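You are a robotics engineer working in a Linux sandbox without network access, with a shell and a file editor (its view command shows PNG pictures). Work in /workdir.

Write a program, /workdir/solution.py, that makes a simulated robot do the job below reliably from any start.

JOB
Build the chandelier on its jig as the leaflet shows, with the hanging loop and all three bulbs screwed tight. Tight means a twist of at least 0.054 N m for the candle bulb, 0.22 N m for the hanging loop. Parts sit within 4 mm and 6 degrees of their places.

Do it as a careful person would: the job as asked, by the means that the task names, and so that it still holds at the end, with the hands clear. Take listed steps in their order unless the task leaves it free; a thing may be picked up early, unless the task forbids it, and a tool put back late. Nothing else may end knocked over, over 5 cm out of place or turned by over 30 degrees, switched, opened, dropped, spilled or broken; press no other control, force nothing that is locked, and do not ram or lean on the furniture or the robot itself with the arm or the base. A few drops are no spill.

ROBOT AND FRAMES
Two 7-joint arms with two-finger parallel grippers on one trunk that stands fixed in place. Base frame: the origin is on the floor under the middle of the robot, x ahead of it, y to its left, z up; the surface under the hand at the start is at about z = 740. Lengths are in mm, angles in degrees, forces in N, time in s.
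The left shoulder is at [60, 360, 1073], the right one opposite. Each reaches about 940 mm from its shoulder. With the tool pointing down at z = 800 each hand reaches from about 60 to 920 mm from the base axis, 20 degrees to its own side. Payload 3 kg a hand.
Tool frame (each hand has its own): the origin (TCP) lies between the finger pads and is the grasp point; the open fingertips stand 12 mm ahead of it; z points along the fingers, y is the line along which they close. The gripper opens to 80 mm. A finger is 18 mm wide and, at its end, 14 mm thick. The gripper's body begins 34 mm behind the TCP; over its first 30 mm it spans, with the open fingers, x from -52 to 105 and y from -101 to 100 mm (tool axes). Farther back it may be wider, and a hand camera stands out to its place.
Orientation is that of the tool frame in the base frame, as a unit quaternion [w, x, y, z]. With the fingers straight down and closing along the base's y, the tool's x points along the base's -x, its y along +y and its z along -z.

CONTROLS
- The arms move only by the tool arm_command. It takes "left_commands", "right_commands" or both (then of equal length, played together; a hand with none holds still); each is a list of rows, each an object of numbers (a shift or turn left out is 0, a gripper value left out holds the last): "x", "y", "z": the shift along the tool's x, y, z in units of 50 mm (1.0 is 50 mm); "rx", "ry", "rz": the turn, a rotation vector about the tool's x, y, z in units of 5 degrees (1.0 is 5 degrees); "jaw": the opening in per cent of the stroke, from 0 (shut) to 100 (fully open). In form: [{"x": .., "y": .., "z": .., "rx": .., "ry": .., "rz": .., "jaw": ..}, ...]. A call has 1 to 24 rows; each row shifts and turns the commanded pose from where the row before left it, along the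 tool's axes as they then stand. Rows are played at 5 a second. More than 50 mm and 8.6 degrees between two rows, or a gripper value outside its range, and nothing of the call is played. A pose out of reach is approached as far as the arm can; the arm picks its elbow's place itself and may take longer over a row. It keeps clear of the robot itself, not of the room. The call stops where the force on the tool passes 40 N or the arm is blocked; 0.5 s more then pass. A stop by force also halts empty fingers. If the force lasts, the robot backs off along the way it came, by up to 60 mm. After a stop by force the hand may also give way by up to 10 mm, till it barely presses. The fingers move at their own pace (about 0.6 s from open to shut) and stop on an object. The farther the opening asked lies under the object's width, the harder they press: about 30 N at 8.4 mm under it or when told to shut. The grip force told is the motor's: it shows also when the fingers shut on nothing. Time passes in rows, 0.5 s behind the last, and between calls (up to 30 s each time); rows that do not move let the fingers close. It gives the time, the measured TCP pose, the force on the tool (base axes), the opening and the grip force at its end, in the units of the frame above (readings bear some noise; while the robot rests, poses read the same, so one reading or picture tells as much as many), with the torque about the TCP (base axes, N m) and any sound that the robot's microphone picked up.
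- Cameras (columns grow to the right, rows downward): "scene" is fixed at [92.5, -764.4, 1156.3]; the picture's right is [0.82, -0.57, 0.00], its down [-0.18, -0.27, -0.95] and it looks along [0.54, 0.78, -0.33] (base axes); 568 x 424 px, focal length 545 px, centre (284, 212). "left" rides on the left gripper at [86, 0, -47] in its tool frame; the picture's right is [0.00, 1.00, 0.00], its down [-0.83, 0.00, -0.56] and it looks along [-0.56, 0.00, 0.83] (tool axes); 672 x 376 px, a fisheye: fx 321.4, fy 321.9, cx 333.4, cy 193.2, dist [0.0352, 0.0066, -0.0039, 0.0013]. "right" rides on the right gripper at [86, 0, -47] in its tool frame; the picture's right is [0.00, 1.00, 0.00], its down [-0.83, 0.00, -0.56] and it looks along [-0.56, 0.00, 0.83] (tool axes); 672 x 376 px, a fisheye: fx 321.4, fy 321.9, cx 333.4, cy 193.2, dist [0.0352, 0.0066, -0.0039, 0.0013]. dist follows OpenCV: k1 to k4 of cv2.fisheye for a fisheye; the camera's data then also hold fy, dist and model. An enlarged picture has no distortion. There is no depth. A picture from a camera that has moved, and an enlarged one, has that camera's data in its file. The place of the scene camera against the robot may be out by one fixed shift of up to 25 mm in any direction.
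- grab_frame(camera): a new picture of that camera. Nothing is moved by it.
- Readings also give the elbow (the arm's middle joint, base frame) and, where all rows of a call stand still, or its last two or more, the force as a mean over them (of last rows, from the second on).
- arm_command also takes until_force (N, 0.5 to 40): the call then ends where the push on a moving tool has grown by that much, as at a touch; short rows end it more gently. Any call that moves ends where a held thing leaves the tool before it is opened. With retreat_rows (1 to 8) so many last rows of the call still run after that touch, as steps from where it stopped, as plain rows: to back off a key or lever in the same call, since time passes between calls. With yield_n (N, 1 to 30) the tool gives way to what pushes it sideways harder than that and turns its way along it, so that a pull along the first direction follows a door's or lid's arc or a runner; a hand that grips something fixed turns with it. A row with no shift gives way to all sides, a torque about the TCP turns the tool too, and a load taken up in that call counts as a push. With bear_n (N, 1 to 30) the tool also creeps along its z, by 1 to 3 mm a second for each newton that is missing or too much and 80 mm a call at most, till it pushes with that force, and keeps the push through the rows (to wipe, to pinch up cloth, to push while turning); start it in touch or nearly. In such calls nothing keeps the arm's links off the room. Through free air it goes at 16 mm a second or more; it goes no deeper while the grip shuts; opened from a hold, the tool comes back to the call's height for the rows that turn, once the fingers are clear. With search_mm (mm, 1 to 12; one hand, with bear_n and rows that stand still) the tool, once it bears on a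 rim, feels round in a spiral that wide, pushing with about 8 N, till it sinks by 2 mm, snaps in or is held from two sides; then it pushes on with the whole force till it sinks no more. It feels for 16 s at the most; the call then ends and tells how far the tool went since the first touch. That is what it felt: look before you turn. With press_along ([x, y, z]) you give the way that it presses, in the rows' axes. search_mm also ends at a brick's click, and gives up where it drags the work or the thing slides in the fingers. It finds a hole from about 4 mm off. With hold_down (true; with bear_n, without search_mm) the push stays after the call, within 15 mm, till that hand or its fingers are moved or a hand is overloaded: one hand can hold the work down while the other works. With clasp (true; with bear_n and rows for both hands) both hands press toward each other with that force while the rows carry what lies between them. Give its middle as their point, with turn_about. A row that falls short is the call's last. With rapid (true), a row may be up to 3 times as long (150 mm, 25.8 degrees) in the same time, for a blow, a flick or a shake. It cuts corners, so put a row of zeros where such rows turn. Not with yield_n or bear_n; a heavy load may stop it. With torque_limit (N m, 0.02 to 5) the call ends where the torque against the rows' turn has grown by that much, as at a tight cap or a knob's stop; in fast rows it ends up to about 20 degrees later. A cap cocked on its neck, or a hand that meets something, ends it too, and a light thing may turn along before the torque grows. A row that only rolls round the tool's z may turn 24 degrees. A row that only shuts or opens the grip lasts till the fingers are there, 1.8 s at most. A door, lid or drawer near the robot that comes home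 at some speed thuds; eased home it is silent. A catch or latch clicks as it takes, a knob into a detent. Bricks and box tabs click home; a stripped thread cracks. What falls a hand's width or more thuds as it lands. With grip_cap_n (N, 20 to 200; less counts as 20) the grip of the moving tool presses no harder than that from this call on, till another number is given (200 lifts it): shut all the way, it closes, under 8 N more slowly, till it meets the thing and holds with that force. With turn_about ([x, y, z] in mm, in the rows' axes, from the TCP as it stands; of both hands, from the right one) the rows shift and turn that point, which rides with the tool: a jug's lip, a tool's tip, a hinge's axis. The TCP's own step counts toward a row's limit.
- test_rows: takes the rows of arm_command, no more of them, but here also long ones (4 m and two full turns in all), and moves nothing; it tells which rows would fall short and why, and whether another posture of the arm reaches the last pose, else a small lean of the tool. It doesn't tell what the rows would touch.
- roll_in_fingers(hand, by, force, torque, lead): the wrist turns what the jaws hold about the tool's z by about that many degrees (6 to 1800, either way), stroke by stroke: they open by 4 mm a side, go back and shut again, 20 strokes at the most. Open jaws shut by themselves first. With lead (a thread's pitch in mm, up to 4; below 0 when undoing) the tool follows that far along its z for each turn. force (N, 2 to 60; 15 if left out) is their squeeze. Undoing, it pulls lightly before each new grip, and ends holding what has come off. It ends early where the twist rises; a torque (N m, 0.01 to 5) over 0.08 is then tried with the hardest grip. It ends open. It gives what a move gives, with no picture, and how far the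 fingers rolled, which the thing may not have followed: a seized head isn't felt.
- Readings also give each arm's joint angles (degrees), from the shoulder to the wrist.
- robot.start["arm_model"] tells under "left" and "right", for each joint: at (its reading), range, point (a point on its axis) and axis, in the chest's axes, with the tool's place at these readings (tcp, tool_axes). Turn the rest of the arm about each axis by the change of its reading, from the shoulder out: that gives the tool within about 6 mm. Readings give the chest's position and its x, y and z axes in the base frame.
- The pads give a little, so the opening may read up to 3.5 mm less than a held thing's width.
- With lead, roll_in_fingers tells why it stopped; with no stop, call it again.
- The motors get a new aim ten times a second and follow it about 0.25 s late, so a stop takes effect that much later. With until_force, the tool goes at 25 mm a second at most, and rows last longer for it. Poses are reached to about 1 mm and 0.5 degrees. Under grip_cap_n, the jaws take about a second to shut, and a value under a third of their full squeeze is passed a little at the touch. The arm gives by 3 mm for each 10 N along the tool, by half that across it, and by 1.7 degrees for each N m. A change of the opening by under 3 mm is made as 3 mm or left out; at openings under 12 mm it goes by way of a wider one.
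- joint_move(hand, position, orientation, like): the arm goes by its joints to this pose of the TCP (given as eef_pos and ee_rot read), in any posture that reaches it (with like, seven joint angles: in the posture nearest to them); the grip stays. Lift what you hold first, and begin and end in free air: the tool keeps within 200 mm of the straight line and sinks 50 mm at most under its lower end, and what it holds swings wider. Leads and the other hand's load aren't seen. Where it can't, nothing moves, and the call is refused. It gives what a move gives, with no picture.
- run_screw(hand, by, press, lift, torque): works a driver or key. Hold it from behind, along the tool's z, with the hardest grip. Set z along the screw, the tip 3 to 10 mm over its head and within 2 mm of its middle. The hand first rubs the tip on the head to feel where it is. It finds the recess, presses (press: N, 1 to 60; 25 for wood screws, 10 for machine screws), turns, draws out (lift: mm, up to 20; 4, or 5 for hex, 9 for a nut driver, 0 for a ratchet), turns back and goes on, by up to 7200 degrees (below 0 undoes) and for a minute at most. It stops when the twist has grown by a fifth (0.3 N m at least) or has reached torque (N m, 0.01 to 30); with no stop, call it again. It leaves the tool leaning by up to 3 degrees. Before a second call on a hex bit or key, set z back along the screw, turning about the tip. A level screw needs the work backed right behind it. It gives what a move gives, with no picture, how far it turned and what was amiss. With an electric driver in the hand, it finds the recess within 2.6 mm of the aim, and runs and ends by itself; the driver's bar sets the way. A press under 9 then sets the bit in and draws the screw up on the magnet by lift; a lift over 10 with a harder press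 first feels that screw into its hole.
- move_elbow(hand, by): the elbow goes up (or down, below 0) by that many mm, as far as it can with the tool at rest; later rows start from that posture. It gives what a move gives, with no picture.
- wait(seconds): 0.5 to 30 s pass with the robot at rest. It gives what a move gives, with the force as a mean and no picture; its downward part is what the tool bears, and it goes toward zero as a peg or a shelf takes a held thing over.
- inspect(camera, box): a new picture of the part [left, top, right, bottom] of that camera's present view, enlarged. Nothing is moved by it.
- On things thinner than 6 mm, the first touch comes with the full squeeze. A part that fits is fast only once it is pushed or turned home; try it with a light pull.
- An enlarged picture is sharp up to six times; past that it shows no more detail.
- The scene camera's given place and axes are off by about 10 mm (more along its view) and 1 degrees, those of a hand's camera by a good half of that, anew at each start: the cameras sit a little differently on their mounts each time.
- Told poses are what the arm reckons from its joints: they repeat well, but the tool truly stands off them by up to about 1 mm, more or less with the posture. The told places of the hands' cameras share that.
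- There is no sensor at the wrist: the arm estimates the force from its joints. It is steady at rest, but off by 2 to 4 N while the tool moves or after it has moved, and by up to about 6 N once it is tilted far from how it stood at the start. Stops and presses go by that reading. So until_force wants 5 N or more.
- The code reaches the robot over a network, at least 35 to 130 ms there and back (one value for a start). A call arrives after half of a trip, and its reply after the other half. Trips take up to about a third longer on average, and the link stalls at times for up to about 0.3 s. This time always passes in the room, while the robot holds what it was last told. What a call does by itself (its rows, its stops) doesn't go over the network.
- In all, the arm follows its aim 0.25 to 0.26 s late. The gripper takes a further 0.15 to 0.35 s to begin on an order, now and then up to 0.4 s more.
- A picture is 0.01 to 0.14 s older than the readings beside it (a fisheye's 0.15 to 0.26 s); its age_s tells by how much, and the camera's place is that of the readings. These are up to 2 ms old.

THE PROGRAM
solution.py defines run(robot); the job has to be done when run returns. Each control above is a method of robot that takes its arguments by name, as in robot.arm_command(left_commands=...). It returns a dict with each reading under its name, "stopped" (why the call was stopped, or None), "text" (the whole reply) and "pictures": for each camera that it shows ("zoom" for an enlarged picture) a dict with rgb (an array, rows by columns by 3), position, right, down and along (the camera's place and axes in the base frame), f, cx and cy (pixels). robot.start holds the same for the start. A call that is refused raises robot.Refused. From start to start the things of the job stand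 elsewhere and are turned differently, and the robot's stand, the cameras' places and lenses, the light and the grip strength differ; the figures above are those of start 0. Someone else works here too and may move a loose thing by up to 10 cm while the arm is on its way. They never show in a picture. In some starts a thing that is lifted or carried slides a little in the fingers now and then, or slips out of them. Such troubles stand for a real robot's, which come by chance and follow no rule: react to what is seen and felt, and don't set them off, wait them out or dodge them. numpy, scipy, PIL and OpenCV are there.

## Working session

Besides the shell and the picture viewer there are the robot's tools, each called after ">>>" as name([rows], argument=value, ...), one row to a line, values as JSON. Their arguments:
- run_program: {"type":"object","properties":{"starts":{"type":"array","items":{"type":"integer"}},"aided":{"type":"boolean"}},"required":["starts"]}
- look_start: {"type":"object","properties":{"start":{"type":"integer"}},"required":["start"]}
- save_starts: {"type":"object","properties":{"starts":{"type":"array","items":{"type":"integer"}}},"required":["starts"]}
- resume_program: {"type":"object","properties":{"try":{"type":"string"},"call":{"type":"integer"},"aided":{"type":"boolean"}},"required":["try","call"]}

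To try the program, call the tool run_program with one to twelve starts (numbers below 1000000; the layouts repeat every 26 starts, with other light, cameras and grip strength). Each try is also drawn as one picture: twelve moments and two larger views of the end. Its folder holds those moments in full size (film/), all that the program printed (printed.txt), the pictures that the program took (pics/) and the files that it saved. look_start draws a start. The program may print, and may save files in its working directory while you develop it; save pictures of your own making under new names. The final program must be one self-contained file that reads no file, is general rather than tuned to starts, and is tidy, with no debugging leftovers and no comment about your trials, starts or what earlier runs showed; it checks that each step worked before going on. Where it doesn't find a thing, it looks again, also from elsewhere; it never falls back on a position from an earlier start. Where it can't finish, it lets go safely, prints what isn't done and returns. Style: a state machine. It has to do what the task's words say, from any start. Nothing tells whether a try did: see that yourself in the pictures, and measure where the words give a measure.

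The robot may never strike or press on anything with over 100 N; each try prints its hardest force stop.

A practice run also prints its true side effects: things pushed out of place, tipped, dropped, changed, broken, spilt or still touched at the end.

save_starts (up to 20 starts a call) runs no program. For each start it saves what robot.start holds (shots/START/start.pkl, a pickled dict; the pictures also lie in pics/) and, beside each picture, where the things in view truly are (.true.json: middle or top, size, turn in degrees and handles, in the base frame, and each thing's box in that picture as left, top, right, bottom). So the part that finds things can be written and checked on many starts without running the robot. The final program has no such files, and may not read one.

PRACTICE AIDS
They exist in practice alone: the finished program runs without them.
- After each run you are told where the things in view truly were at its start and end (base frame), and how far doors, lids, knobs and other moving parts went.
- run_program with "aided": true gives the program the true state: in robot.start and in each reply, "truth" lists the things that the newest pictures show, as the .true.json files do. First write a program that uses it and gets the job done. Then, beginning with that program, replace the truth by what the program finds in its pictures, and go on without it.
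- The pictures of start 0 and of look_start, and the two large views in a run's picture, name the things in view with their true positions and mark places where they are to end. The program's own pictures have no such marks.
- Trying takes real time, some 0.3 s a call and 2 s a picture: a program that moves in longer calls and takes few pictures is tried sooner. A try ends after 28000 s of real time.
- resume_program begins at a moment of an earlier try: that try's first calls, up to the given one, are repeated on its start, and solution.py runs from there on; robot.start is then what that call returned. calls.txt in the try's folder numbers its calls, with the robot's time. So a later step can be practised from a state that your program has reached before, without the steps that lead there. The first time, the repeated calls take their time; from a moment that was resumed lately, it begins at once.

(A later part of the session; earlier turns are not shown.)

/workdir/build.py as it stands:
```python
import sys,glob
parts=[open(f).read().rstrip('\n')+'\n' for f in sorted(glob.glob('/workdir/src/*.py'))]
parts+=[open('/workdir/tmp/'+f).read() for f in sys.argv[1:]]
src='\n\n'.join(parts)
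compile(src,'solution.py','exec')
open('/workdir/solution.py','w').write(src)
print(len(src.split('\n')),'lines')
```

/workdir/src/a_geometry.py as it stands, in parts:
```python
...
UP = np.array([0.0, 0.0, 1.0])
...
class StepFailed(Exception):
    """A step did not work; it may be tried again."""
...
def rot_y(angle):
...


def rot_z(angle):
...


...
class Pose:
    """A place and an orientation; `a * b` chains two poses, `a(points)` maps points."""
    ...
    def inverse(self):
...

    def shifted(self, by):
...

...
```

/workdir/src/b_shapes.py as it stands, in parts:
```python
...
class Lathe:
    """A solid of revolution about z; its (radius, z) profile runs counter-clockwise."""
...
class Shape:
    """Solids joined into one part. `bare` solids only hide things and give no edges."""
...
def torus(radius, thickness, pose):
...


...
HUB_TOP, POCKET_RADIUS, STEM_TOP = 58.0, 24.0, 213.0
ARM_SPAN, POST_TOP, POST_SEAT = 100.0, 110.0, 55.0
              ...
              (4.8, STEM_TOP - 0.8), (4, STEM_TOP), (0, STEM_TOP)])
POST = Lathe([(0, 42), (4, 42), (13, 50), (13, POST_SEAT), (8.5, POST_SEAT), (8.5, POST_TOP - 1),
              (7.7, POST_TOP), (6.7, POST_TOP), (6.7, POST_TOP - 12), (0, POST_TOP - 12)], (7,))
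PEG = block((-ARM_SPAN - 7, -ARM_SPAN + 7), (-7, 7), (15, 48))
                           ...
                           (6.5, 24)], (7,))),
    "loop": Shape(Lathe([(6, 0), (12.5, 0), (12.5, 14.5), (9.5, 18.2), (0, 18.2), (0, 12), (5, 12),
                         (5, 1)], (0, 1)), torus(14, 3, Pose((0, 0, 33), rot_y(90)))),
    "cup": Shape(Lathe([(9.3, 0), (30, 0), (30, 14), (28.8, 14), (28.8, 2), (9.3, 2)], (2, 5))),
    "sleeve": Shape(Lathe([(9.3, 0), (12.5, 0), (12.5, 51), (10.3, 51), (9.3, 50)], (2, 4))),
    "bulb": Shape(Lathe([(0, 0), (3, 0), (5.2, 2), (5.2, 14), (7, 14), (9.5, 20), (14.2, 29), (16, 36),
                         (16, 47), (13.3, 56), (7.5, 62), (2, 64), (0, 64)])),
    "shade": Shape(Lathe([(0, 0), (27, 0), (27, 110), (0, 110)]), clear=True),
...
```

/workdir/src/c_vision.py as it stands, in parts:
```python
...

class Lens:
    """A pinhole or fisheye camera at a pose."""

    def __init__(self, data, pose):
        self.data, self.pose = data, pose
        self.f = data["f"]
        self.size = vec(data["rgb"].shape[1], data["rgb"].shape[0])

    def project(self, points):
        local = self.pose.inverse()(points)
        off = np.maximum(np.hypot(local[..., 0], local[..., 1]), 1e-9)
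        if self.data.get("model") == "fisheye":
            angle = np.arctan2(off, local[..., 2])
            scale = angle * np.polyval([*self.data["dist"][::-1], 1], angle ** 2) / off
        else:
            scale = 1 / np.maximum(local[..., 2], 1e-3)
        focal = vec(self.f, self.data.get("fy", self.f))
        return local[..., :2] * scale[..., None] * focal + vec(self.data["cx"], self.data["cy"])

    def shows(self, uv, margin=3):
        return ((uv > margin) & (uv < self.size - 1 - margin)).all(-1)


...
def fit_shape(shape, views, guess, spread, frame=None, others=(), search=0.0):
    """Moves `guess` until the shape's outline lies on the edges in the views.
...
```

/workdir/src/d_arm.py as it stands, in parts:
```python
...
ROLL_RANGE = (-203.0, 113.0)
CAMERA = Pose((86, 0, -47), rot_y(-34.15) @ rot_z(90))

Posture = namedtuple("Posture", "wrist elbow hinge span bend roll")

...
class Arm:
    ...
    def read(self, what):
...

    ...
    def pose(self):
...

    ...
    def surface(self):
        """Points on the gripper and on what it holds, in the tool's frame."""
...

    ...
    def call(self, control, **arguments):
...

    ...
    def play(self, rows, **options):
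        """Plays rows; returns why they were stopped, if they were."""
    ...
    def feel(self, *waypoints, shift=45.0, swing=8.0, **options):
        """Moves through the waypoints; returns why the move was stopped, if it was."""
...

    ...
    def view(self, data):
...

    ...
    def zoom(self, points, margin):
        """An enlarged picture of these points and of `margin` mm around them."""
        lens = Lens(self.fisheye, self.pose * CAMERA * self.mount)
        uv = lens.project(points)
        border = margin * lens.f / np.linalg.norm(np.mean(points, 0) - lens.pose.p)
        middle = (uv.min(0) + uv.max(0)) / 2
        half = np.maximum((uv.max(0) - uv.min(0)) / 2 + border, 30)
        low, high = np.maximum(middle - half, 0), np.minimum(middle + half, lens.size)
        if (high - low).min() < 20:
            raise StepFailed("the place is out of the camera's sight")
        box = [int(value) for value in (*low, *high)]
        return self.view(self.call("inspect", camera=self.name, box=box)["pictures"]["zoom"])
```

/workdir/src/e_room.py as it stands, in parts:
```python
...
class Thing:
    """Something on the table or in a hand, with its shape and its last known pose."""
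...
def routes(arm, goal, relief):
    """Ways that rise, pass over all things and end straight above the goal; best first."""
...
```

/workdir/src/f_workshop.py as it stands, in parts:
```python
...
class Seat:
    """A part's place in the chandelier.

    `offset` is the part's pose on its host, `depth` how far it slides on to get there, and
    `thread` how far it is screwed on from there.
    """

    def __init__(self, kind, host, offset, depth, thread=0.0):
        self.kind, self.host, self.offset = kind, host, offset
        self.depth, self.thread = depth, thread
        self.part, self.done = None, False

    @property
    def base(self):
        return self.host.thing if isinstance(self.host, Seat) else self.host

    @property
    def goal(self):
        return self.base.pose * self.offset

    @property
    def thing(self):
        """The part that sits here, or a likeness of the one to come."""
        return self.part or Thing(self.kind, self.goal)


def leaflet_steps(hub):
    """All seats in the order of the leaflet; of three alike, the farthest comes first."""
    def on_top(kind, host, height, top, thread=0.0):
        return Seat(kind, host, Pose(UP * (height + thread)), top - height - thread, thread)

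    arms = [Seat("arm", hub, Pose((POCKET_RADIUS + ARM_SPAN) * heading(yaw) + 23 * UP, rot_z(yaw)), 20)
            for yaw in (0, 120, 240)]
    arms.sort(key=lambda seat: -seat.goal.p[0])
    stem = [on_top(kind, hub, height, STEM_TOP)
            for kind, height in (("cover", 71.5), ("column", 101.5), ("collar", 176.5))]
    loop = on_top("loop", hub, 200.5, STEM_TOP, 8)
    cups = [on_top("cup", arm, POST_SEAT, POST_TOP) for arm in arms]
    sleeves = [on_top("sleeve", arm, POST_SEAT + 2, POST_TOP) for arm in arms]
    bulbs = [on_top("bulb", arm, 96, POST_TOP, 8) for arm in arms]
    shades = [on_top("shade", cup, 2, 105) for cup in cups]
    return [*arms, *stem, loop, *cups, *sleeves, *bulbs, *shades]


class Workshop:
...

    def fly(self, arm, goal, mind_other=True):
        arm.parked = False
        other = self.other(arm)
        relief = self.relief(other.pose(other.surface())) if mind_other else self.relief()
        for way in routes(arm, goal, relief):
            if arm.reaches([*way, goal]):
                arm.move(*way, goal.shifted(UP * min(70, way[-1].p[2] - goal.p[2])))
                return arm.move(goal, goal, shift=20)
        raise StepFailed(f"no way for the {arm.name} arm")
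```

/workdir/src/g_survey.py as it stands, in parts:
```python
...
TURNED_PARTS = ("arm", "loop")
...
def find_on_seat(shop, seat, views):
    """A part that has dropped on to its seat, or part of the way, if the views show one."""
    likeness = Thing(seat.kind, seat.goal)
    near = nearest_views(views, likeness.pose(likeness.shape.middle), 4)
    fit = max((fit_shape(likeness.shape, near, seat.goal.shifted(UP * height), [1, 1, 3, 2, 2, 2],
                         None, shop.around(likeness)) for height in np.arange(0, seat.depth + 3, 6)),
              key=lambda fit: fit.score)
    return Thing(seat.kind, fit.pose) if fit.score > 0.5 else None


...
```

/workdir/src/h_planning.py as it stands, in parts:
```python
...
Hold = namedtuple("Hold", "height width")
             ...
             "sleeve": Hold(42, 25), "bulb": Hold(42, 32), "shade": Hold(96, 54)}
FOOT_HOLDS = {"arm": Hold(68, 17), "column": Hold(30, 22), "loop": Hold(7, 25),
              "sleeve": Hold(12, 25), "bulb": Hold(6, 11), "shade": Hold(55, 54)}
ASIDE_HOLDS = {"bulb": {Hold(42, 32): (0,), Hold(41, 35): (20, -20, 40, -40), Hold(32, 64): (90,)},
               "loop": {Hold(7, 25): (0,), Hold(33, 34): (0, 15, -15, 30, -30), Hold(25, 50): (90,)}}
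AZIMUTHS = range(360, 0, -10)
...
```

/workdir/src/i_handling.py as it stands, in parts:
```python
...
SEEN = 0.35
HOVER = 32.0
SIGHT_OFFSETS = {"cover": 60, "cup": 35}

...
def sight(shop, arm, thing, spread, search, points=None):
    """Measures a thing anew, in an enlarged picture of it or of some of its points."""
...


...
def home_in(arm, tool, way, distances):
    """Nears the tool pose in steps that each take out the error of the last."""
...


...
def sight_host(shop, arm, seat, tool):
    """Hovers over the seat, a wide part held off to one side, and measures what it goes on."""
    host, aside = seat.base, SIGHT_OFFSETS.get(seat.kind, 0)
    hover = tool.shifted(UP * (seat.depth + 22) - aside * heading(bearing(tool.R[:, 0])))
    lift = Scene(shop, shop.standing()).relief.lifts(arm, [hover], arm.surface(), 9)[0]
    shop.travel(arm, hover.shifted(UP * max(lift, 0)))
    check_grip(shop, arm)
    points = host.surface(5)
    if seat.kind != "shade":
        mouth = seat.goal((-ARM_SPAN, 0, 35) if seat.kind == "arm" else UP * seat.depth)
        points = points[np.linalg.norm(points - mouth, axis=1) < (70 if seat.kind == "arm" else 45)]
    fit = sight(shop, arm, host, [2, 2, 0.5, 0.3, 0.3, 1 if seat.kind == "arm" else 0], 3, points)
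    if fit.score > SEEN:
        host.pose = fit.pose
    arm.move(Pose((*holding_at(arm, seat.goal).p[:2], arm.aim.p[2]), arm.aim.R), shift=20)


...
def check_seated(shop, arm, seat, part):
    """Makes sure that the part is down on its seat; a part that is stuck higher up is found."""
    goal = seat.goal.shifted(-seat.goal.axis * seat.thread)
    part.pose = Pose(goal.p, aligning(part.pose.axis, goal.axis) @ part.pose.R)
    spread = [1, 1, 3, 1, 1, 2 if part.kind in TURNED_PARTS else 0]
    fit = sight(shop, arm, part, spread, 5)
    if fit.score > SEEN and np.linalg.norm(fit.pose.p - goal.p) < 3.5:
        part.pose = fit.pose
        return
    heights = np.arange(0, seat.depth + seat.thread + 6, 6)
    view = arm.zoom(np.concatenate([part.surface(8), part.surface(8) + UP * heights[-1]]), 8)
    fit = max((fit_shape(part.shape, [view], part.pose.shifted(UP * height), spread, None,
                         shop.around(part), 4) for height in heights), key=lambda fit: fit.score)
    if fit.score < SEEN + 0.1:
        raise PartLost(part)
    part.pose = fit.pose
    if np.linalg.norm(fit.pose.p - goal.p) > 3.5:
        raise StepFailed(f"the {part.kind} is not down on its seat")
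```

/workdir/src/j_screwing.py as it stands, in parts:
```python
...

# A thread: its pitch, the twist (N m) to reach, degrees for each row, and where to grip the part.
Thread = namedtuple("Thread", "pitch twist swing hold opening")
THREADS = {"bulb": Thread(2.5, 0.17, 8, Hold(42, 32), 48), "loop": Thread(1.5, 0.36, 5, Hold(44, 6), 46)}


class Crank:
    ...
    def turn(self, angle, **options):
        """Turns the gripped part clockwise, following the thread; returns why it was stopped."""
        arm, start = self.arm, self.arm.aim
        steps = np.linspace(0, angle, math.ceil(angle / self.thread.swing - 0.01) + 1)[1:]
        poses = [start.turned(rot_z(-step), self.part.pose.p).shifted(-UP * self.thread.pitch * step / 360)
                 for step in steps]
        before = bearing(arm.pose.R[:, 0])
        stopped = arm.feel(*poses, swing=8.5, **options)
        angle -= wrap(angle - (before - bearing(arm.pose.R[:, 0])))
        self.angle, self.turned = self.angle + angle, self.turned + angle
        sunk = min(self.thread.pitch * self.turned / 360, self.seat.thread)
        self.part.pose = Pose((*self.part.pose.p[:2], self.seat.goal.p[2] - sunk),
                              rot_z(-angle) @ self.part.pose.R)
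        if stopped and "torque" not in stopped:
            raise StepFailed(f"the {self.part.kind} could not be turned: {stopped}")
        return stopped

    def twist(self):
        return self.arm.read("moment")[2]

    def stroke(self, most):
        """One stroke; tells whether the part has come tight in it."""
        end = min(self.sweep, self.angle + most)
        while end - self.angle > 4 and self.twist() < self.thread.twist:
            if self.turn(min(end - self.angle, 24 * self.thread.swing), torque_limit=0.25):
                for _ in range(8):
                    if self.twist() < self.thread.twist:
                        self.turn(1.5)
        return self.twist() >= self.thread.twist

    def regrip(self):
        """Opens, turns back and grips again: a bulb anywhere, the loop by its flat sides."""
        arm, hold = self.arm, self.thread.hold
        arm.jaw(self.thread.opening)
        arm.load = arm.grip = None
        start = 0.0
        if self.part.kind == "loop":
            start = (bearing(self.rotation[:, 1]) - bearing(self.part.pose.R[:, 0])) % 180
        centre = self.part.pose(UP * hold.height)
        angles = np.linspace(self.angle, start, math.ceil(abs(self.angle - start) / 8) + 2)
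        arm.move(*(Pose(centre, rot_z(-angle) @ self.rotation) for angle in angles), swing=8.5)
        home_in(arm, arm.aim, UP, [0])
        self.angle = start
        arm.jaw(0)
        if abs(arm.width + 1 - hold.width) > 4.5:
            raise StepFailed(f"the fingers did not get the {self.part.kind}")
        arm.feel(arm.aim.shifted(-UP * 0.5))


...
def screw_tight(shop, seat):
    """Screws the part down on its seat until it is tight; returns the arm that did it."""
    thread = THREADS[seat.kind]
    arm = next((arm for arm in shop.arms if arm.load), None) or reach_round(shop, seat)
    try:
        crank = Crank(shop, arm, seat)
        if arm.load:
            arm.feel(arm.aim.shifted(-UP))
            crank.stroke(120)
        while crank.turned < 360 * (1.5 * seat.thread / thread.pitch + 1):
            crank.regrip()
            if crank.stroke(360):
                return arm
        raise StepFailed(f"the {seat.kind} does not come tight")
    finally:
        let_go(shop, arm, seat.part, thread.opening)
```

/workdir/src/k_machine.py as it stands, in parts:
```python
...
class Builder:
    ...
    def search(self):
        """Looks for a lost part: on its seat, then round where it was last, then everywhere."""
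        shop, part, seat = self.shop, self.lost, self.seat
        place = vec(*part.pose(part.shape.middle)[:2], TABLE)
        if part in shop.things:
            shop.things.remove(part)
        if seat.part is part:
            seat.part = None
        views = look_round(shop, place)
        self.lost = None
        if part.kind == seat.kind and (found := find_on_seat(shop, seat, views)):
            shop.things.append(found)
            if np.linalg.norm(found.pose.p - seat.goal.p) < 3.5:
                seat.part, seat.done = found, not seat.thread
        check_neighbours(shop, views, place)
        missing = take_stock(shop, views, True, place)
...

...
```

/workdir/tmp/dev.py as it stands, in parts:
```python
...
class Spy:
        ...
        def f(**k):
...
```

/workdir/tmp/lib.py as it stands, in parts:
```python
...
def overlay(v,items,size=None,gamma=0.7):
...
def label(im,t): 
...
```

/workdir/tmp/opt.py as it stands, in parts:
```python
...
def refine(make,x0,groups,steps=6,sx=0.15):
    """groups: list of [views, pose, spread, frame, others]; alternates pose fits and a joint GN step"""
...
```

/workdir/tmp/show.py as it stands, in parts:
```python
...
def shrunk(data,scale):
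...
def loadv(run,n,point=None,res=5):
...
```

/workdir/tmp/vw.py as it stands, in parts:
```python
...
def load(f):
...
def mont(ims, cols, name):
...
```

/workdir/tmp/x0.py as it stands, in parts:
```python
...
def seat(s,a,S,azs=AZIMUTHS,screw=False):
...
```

View /workdir/tmp/a.png

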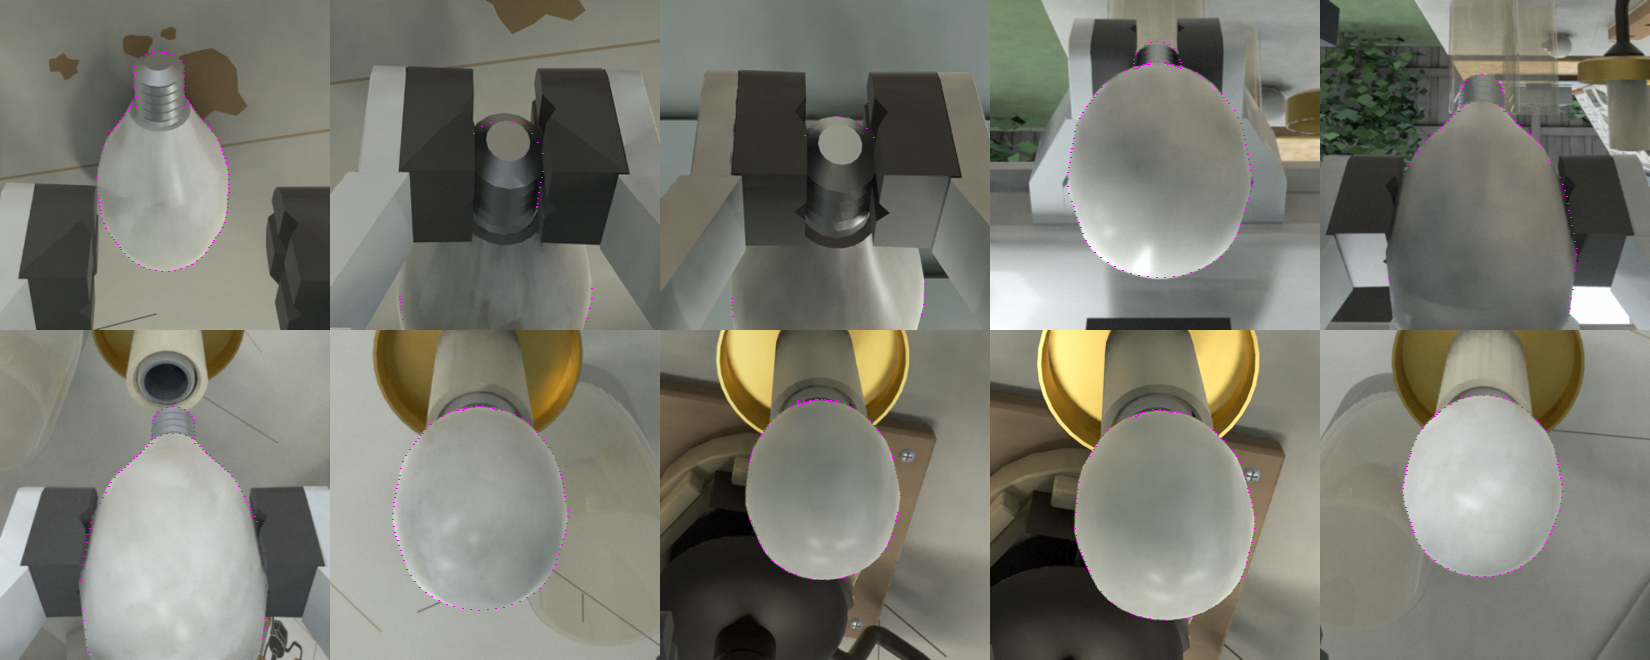

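```bash
cd /workdir/src; python3 - <<'E'
import re
def sub(f,a,b,n=1):
    s=open(f).read(); assert s.count(a)>=1,(f,a); open(f,'w').write(s.replace(a,b) if n==0 else s.replace(a,b,n))
sub('b_shapes.py','''POST = Lathe([(0, 42), (4, 42), (13, 50), (13, POST_SEAT), (8.5, POST_SEAT), (8.5, POST_TOP - 1),
              (7.7, POST_TOP), (6.7, POST_TOP), (6.7, POST_TOP - 12), (0, POST_TOP - 12)], (7,))''',
'''POST = Lathe([(0, 42), (4, 42), (13, 50), (13, POST_SEAT), (8.9, POST_SEAT), (8.9, 95.7),
              (8.9, 108), (7.9, POST_TOP), (6.7, POST_TOP), (6.7, 98), (0, 98)], (5, 8))''')
sub('b_shapes.py','''Lathe([(6, 0), (12.5, 0), (12.5, 14.5), (9.5, 18.2), (0, 18.2), (0, 12), (5, 12),
                         (5, 1)], (0, 1)), torus(14, 3, Pose((0, 0, 33), rot_y(90)))),''',
'''Lathe([(6.6, 0), (13, 0), (13, 14.2), (11, 18.2), (0, 18.2), (0, 13), (5.3, 13),
                         (5.3, 1.3)], (0, 1, 7)), torus(14, 3, Pose((0, 0, 33.4), rot_y(90)))),''')
sub('b_shapes.py','''Lathe([(9.3, 0), (30, 0), (30, 14), (28.8, 14), (28.8, 2), (9.3, 2)], (2, 5))''','''Lathe([(9.3, 0), (30, 0), (30, 14), (28.8, 14), (28.8, 3), (9.3, 3)], (2, 5))''')
sub('b_shapes.py','''(5.2, 2), (5.2, 14), (7, 14), (9.5, 20), (14.2, 29), (16, 36),
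                         (16, 47), (13.3, 56), (7.5, 62), (2, 64), (0, 64)])),''','''(5.3, 2), (5.3, 14), (6.6, 14), (9.3, 20), (14, 29),
                         (16, 36.5), (16, 47), (13.3, 56), (7.5, 62), (2, 64), (0, 64)], (1,))),''')
# zoom cap
sub('c_vision.py','''class Lens:''','''def shrunk(data, scale):
    """A picture and its camera's data at a smaller scale."""
    rgb = cv2.resize(data["rgb"], None, fx=scale, fy=scale, interpolation=cv2.INTER_AREA)
    cx, cy = ((data[key] + 0.5) * scale - 0.5 for key in ("cx", "cy"))
    return dict(data, rgb=rgb, f=data["f"] * scale, cx=cx, cy=cy)


class Lens:''')
sub('d_arm.py','''        border = margin * lens.f / np.linalg.norm(np.mean(points, 0) - lens.pose.p)
''','''        distance = np.linalg.norm(np.mean(points, 0) - lens.pose.p)
        border = margin * lens.f / distance
''')
sub('d_arm.py','''        return self.view(self.call("inspect", camera=self.name, box=box)["pictures"]["zoom"])''',
'''        data = self.call("inspect", camera=self.name, box=box)["pictures"]["zoom"]
        return self.view(shrunk(data, min(1.0, PIXELS_PER_MM * distance / data["f"])))''')
sub('d_arm.py','''CAMERA = Pose((86, 0, -47), rot_y(-34.15) @ rot_z(90))
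''','''CAMERA = Pose((86, 0, -47), rot_y(-34.15) @ rot_z(90))
PIXELS_PER_MM = 5.0
''')
# seats
sub('f_workshop.py','(("cover", 71.5), ("column", 101.5), ("collar", 176.5))','(("cover", 72), ("column", 102), ("collar", 177))')
sub('f_workshop.py','on_top("loop", hub, 200.5, STEM_TOP, 8)','on_top("loop", hub, 201, STEM_TOP, 8.3)')
sub('f_workshop.py','POST_SEAT + 2, POST_TOP','POST_SEAT + 3, POST_TOP')
sub('f_workshop.py','on_top("bulb", arm, 96, POST_TOP, 8)','on_top("bulb", arm, 100, POST_TOP, 4)')
sub('f_workshop.py','on_top("shade", cup, 2, 105)','on_top("shade", cup, 3, 109)')
sub('f_workshop.py','''    `thread` how far it is screwed on from there.
''','''    `thread` how far it is screwed on from there. `home` is the seat's place as long as
    nothing has shifted within its play.
''')
sub('f_workshop.py','''        self.part, self.done = None, False
''','''        self.part, self.done = None, False
        self.home = self.goal.p
''')
sub('f_workshop.py','''    def fly(self, arm, goal, mind_other=True):
        arm.parked = False
        other = self.other(arm)
        relief = self.relief(other.pose(other.surface())) if mind_other else self.relief()
        for way in routes(arm, goal, relief):''','''    def fly(self, arm, goal):
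        arm.parked = False
        other = self.other(arm)
        for way in routes(arm, goal, self.relief(other.pose(other.surface()))):''')
sub('g_survey.py','for height in np.arange(0, seat.depth + 3, 6)),','for height in np.arange(-seat.thread, seat.depth + 3, 4)),')
sub('h_planning.py','"loop": Hold(7, 25),','"loop": Hold(7, 26),')
sub('h_planning.py','{Hold(7, 25): (0,)','{Hold(7, 26): (0,)')
sub('i_handling.py','SIGHT_OFFSETS = {"cover": 60, "cup": 35}','SIGHT_OFFSETS = {"arm": 0, "cover": 60, "cup": 35}')
sub('i_handling.py','SIGHT_OFFSETS.get(seat.kind, 0)','SIGHT_OFFSETS.get(seat.kind, 14)')
sub('i_handling.py','''    fit = sight(shop, arm, host, [2, 2, 0.5, 0.3, 0.3, 1 if seat.kind == "arm" else 0], 3, points)''',
'''    fit = sight(shop, arm, host, [2, 2, 0.4, 0.4, 0.4, 1 if seat.kind == "arm" else 0], 5, points)''')
sub('i_handling.py','''    fit = sight(shop, arm, part, spread, 5)
    if fit.score > SEEN and np.linalg.norm(fit.pose.p - goal.p) < 3.5:''','''    fit = sight(shop, arm, part, spread, 5)
    if fit.score > SEEN and seat.bears(fit.pose):''')
sub('i_handling.py','''    if np.linalg.norm(fit.pose.p - goal.p) > 3.5:
        raise''','''    if not seat.bears(fit.pose):
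        raise''')
sub('i_handling.py','spread = [1, 1, 3, 1, 1, 2 if part.kind in TURNED_PARTS else 0]','spread = [2, 2, 2, 1, 1, 2 if part.kind in TURNED_PARTS else 0]')
sub('f_workshop.py','''        return self.part or Thing(self.kind, self.goal)
''','''        return self.part or Thing(self.kind, self.goal)

    def bears(self, pose):
        """Whether a part in this pose is all the way down."""
        x, y, z = self.goal.inverse()(pose.p)
        return math.hypot(x, y) < 6 and abs(z + self.thread) < 2.8
''')
sub('k_machine.py','''            if np.linalg.norm(found.pose.p - seat.goal.p) < 3.5:
                seat.part, seat.done = found, not seat.thread''','''            if seat.thread or seat.bears(found.pose):
                seat.part, seat.done = found, not seat.thread''')
# screwing
sub('j_screwing.py','''# A thread: its pitch, the twist (N m) to reach, degrees for each row, and where to grip the part.
Thread = namedtuple("Thread", "pitch twist swing hold opening")
THREADS = {"bulb": Thread(2.5, 0.17, 8, Hold(42, 32), 48), "loop": Thread(1.5, 0.36, 5, Hold(44, 6), 46)}
''','''# A thread: the twist (N m) to read, degrees for each row, and where and how wide to grip the part.
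# The twist lies above the one asked for by more than the error of its reading.
Thread = namedtuple("Thread", "twist swing hold opening")
THREADS = {"bulb": Thread(0.22, 8, Hold(42, 32), 48), "loop": Thread(0.38, 6, Hold(44, 6), 46)}
PITCH = 1.25
''')
sub('j_screwing.py','self.thread.pitch','PITCH',0)
sub('j_screwing.py','thread.pitch','PITCH',0)
s=open('j_screwing.py').read()
a=s.index('    def twist(self):'); b=s.index('    def regrip(self):')
s=s[:a]+'''    def twist(self):
        """The twist on the part; it reads true only after a clockwise turn."""
        return self.arm.read("moment")[2]

    def nip_up(self):
        """Turns on in small steps; tells whether the twist stays as high as it has to be."""
        readings = [self.twist()]
        while len(readings) < 8 or (len(readings) < 20 and max(readings[-3:]) > 0.15):
            self.turn(2)
            readings.append(self.twist())
            if sum(readings[-2:]) > 2 * self.thread.twist:
                return True
        return False

    def stroke(self, most):
        """One stroke; tells whether the part has come tight in it."""
        end, step = min(self.sweep, self.angle + most), 4
        while end - self.angle > 3:
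            stopped = self.turn(min(end - self.angle, step), torque_limit=0.25)
            if (stopped or self.twist() > 0.2) and self.nip_up():
                return True
            step = 24 * self.thread.swing
        return False

    def centre(self):
        """Brings the chandelier's arm back to the middle of its play, by the gripped bulb."""
        arm, sideways = self.arm, self.seat.base.pose.R[:, 1]
        error = sideways * ((self.seat.home - arm.pose.p) @ sideways)
        home_in(arm, arm.pose.shifted(error), UP, [0, 0])

'''+s[b:]
s=s.replace('''            raise StepFailed(f"the fingers did not get the {self.part.kind}")
        arm.feel(arm.aim.shifted(-UP * 0.5))
''','''            raise StepFailed(f"the fingers did not get the {self.part.kind}")
''')
s=s.replace('''            if crank.stroke(360):
                return arm''','''            if crank.stroke(360):
                if seat.kind == "bulb":
                    crank.centre()
                return arm''')
open('j_screwing.py','w').write(s)
E
cd ..; python3 build.py dev.py full.py; cd tmp; python3 p1.py 0 4 | tail -5
```

```text
2314 lines
0 OK 11s worst 2 (loopR0:12) (shadeL0:11) armL:2 armL:3 armL:2 covR45:12 colR10:7 colR:2 looR:3 cupL10:4 cupL10:4 cupL10:4 sleL:2 sleL:3 sleL20:4 bulR:4 bulR:6 bulR12:9 shaL:1 shaL:1 shaR20:11
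4 OK 18s worst 6 (loopL0:23) (sleeveL0:10) (sleeveR10:15) armL:2 armL:2 armL:2 covR45:12 colR10:4 colR:2 looL:4 cupL10:4 cupL:3 cupL20:5 sleL:2 sleR10:4 sleL20:5 bulR:5 bulR12:14 (bulbR12:15) bulR:6 shaL:2 shaR:1 shaR:2
```

```bash
cd /workdir/tmp; cat > u5.py <<'E'
from show import *
from opt import refine
run='023_start0'
F=pickle.load(open('/workdir/runs/%s/fits.pkl'%run,'rb'))
def make(x):
    ri,rb,zb,ro,zt,rw,zf,rf=x
    return Shape(Lathe([(ri, 0), (rb, 0),(ro,zb), (ro, zt), (rw, zt), (rf, zf), (ri, zf)], (3,4, 6)))
x0=[9.3,29,1,30,14,28.5,3,28]
s=make(x0); G=[]
for n in (557,563,567,576,582,588,592,608,618,627):
    ff=[f for f in F if f[1]==[n] and f[0]=='cup']
    g=Pose(*ff[0][3]); v=loadv(run,n,g(UP*5))
    oth=[(Shape(POST),g*Pose(UP*-55))] if n in(576,627) else []
    best=fit_shape(s,[v],g,[2,2,1,1,1,0],Pose(g(UP*5)),oth,2)
    G.append([[v],best.pose,[.5,.5,.3,1,1,1],oth])
x=refine(make,x0,G,6)
mont([label(overlay(g[0][0],[(make(x),g[1],g[3])],330*g[0][0].rgb.shape[1]/max(g[0][0].rgb.shape[:2]),0.8),'') for g in G],5,'/workdir/tmp/a.png')
E
python3 u5.py
```

```text
x [ 9.48 28.92  0.98 30.1  13.07 30.17  3.06 27.71] scores [0.89 0.78 0.79 0.88 0.82 0.83 0.78 0.9  0.72 0.89] [array([592.85, 504.01, 741.15]), array([591.2 , 505.07, 775.69]), array([647.96,  41.68, 894.44]), array([683.27,  47.04, 817.67]), array([417.45, 481.11, 740.6 ]), array([417.5 , 481.14, 776.37]), array([529.47, 145.36, 898.17]), array([711.16, 138.98, 740.6 ]), array([463.  , -71.67, 895.23]), array([496.77, -57.63, 816.7 ])]
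```

View /workdir/tmp/a.png

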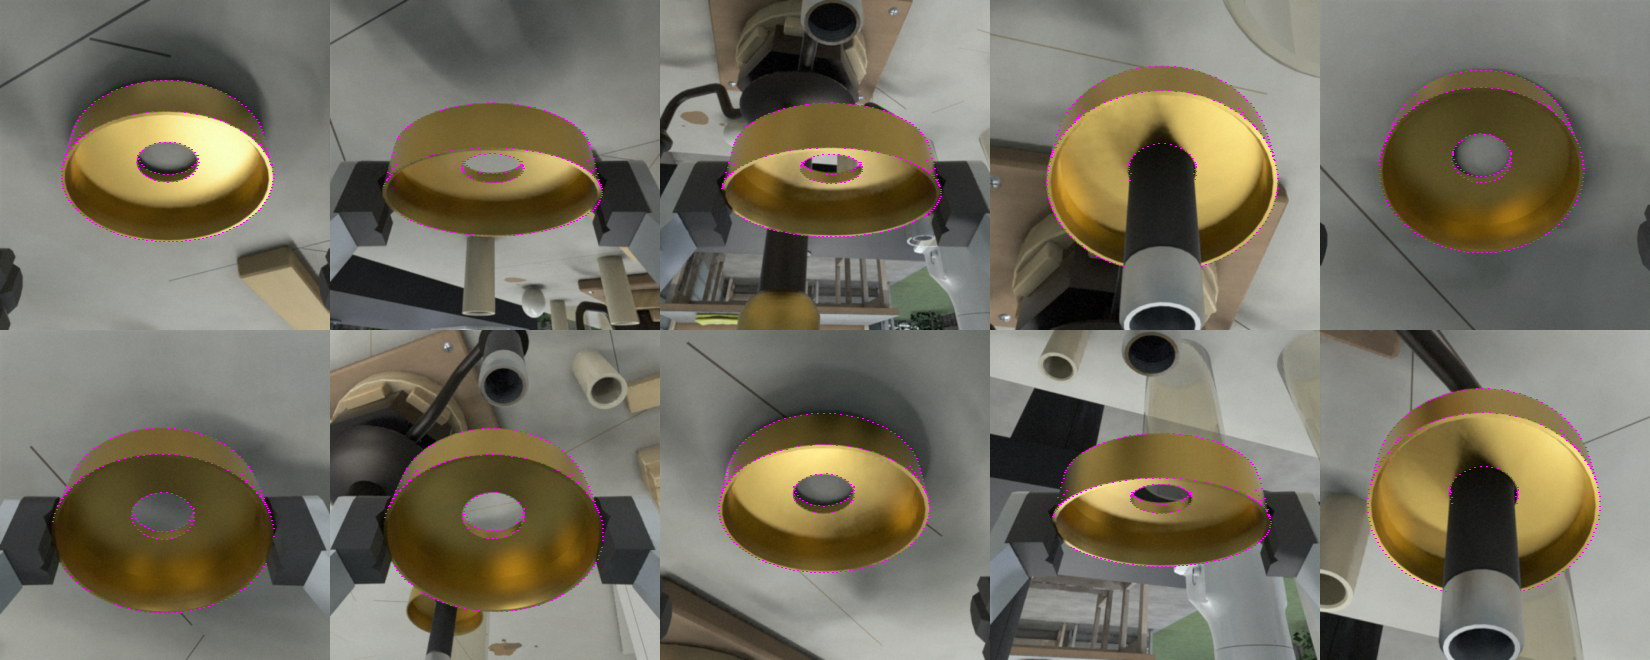

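```bash
cd /workdir/src; python3 - <<'E'
s=open('b_shapes.py').read()
a='''Lathe([(9.3, 0), (30, 0), (30, 14), (28.8, 14), (28.8, 3), (9.3, 3)], (2, 5))'''
assert a in s
s=s.replace(a,'''Lathe([(9.4, 0), (29, 0), (30, 1), (30, 13.8), (29.8, 13.8), (27.8, 3.4),
                        (9.4, 3.4)], (3, 6))''')
open('b_shapes.py','w').write(s)
E
cd ..; cat > tmp/sub.py <<'E'
def sub(f,a,b,n=1):
    f=f if f.startswith('/') else '/workdir/src/'+f
    s=open(f).read(); assert s.count(a)>=1,(f,a); open(f,'w').write(s.replace(a,b) if n==0 else s.replace(a,b,n))
E
python3 build.py dev.py full.py; (while true; do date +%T; free -m | sed -n 2p; uptime; sleep 120; done > /workdir/tmp/mon.txt 2>&1 &)
```

```text
2315 lines
```

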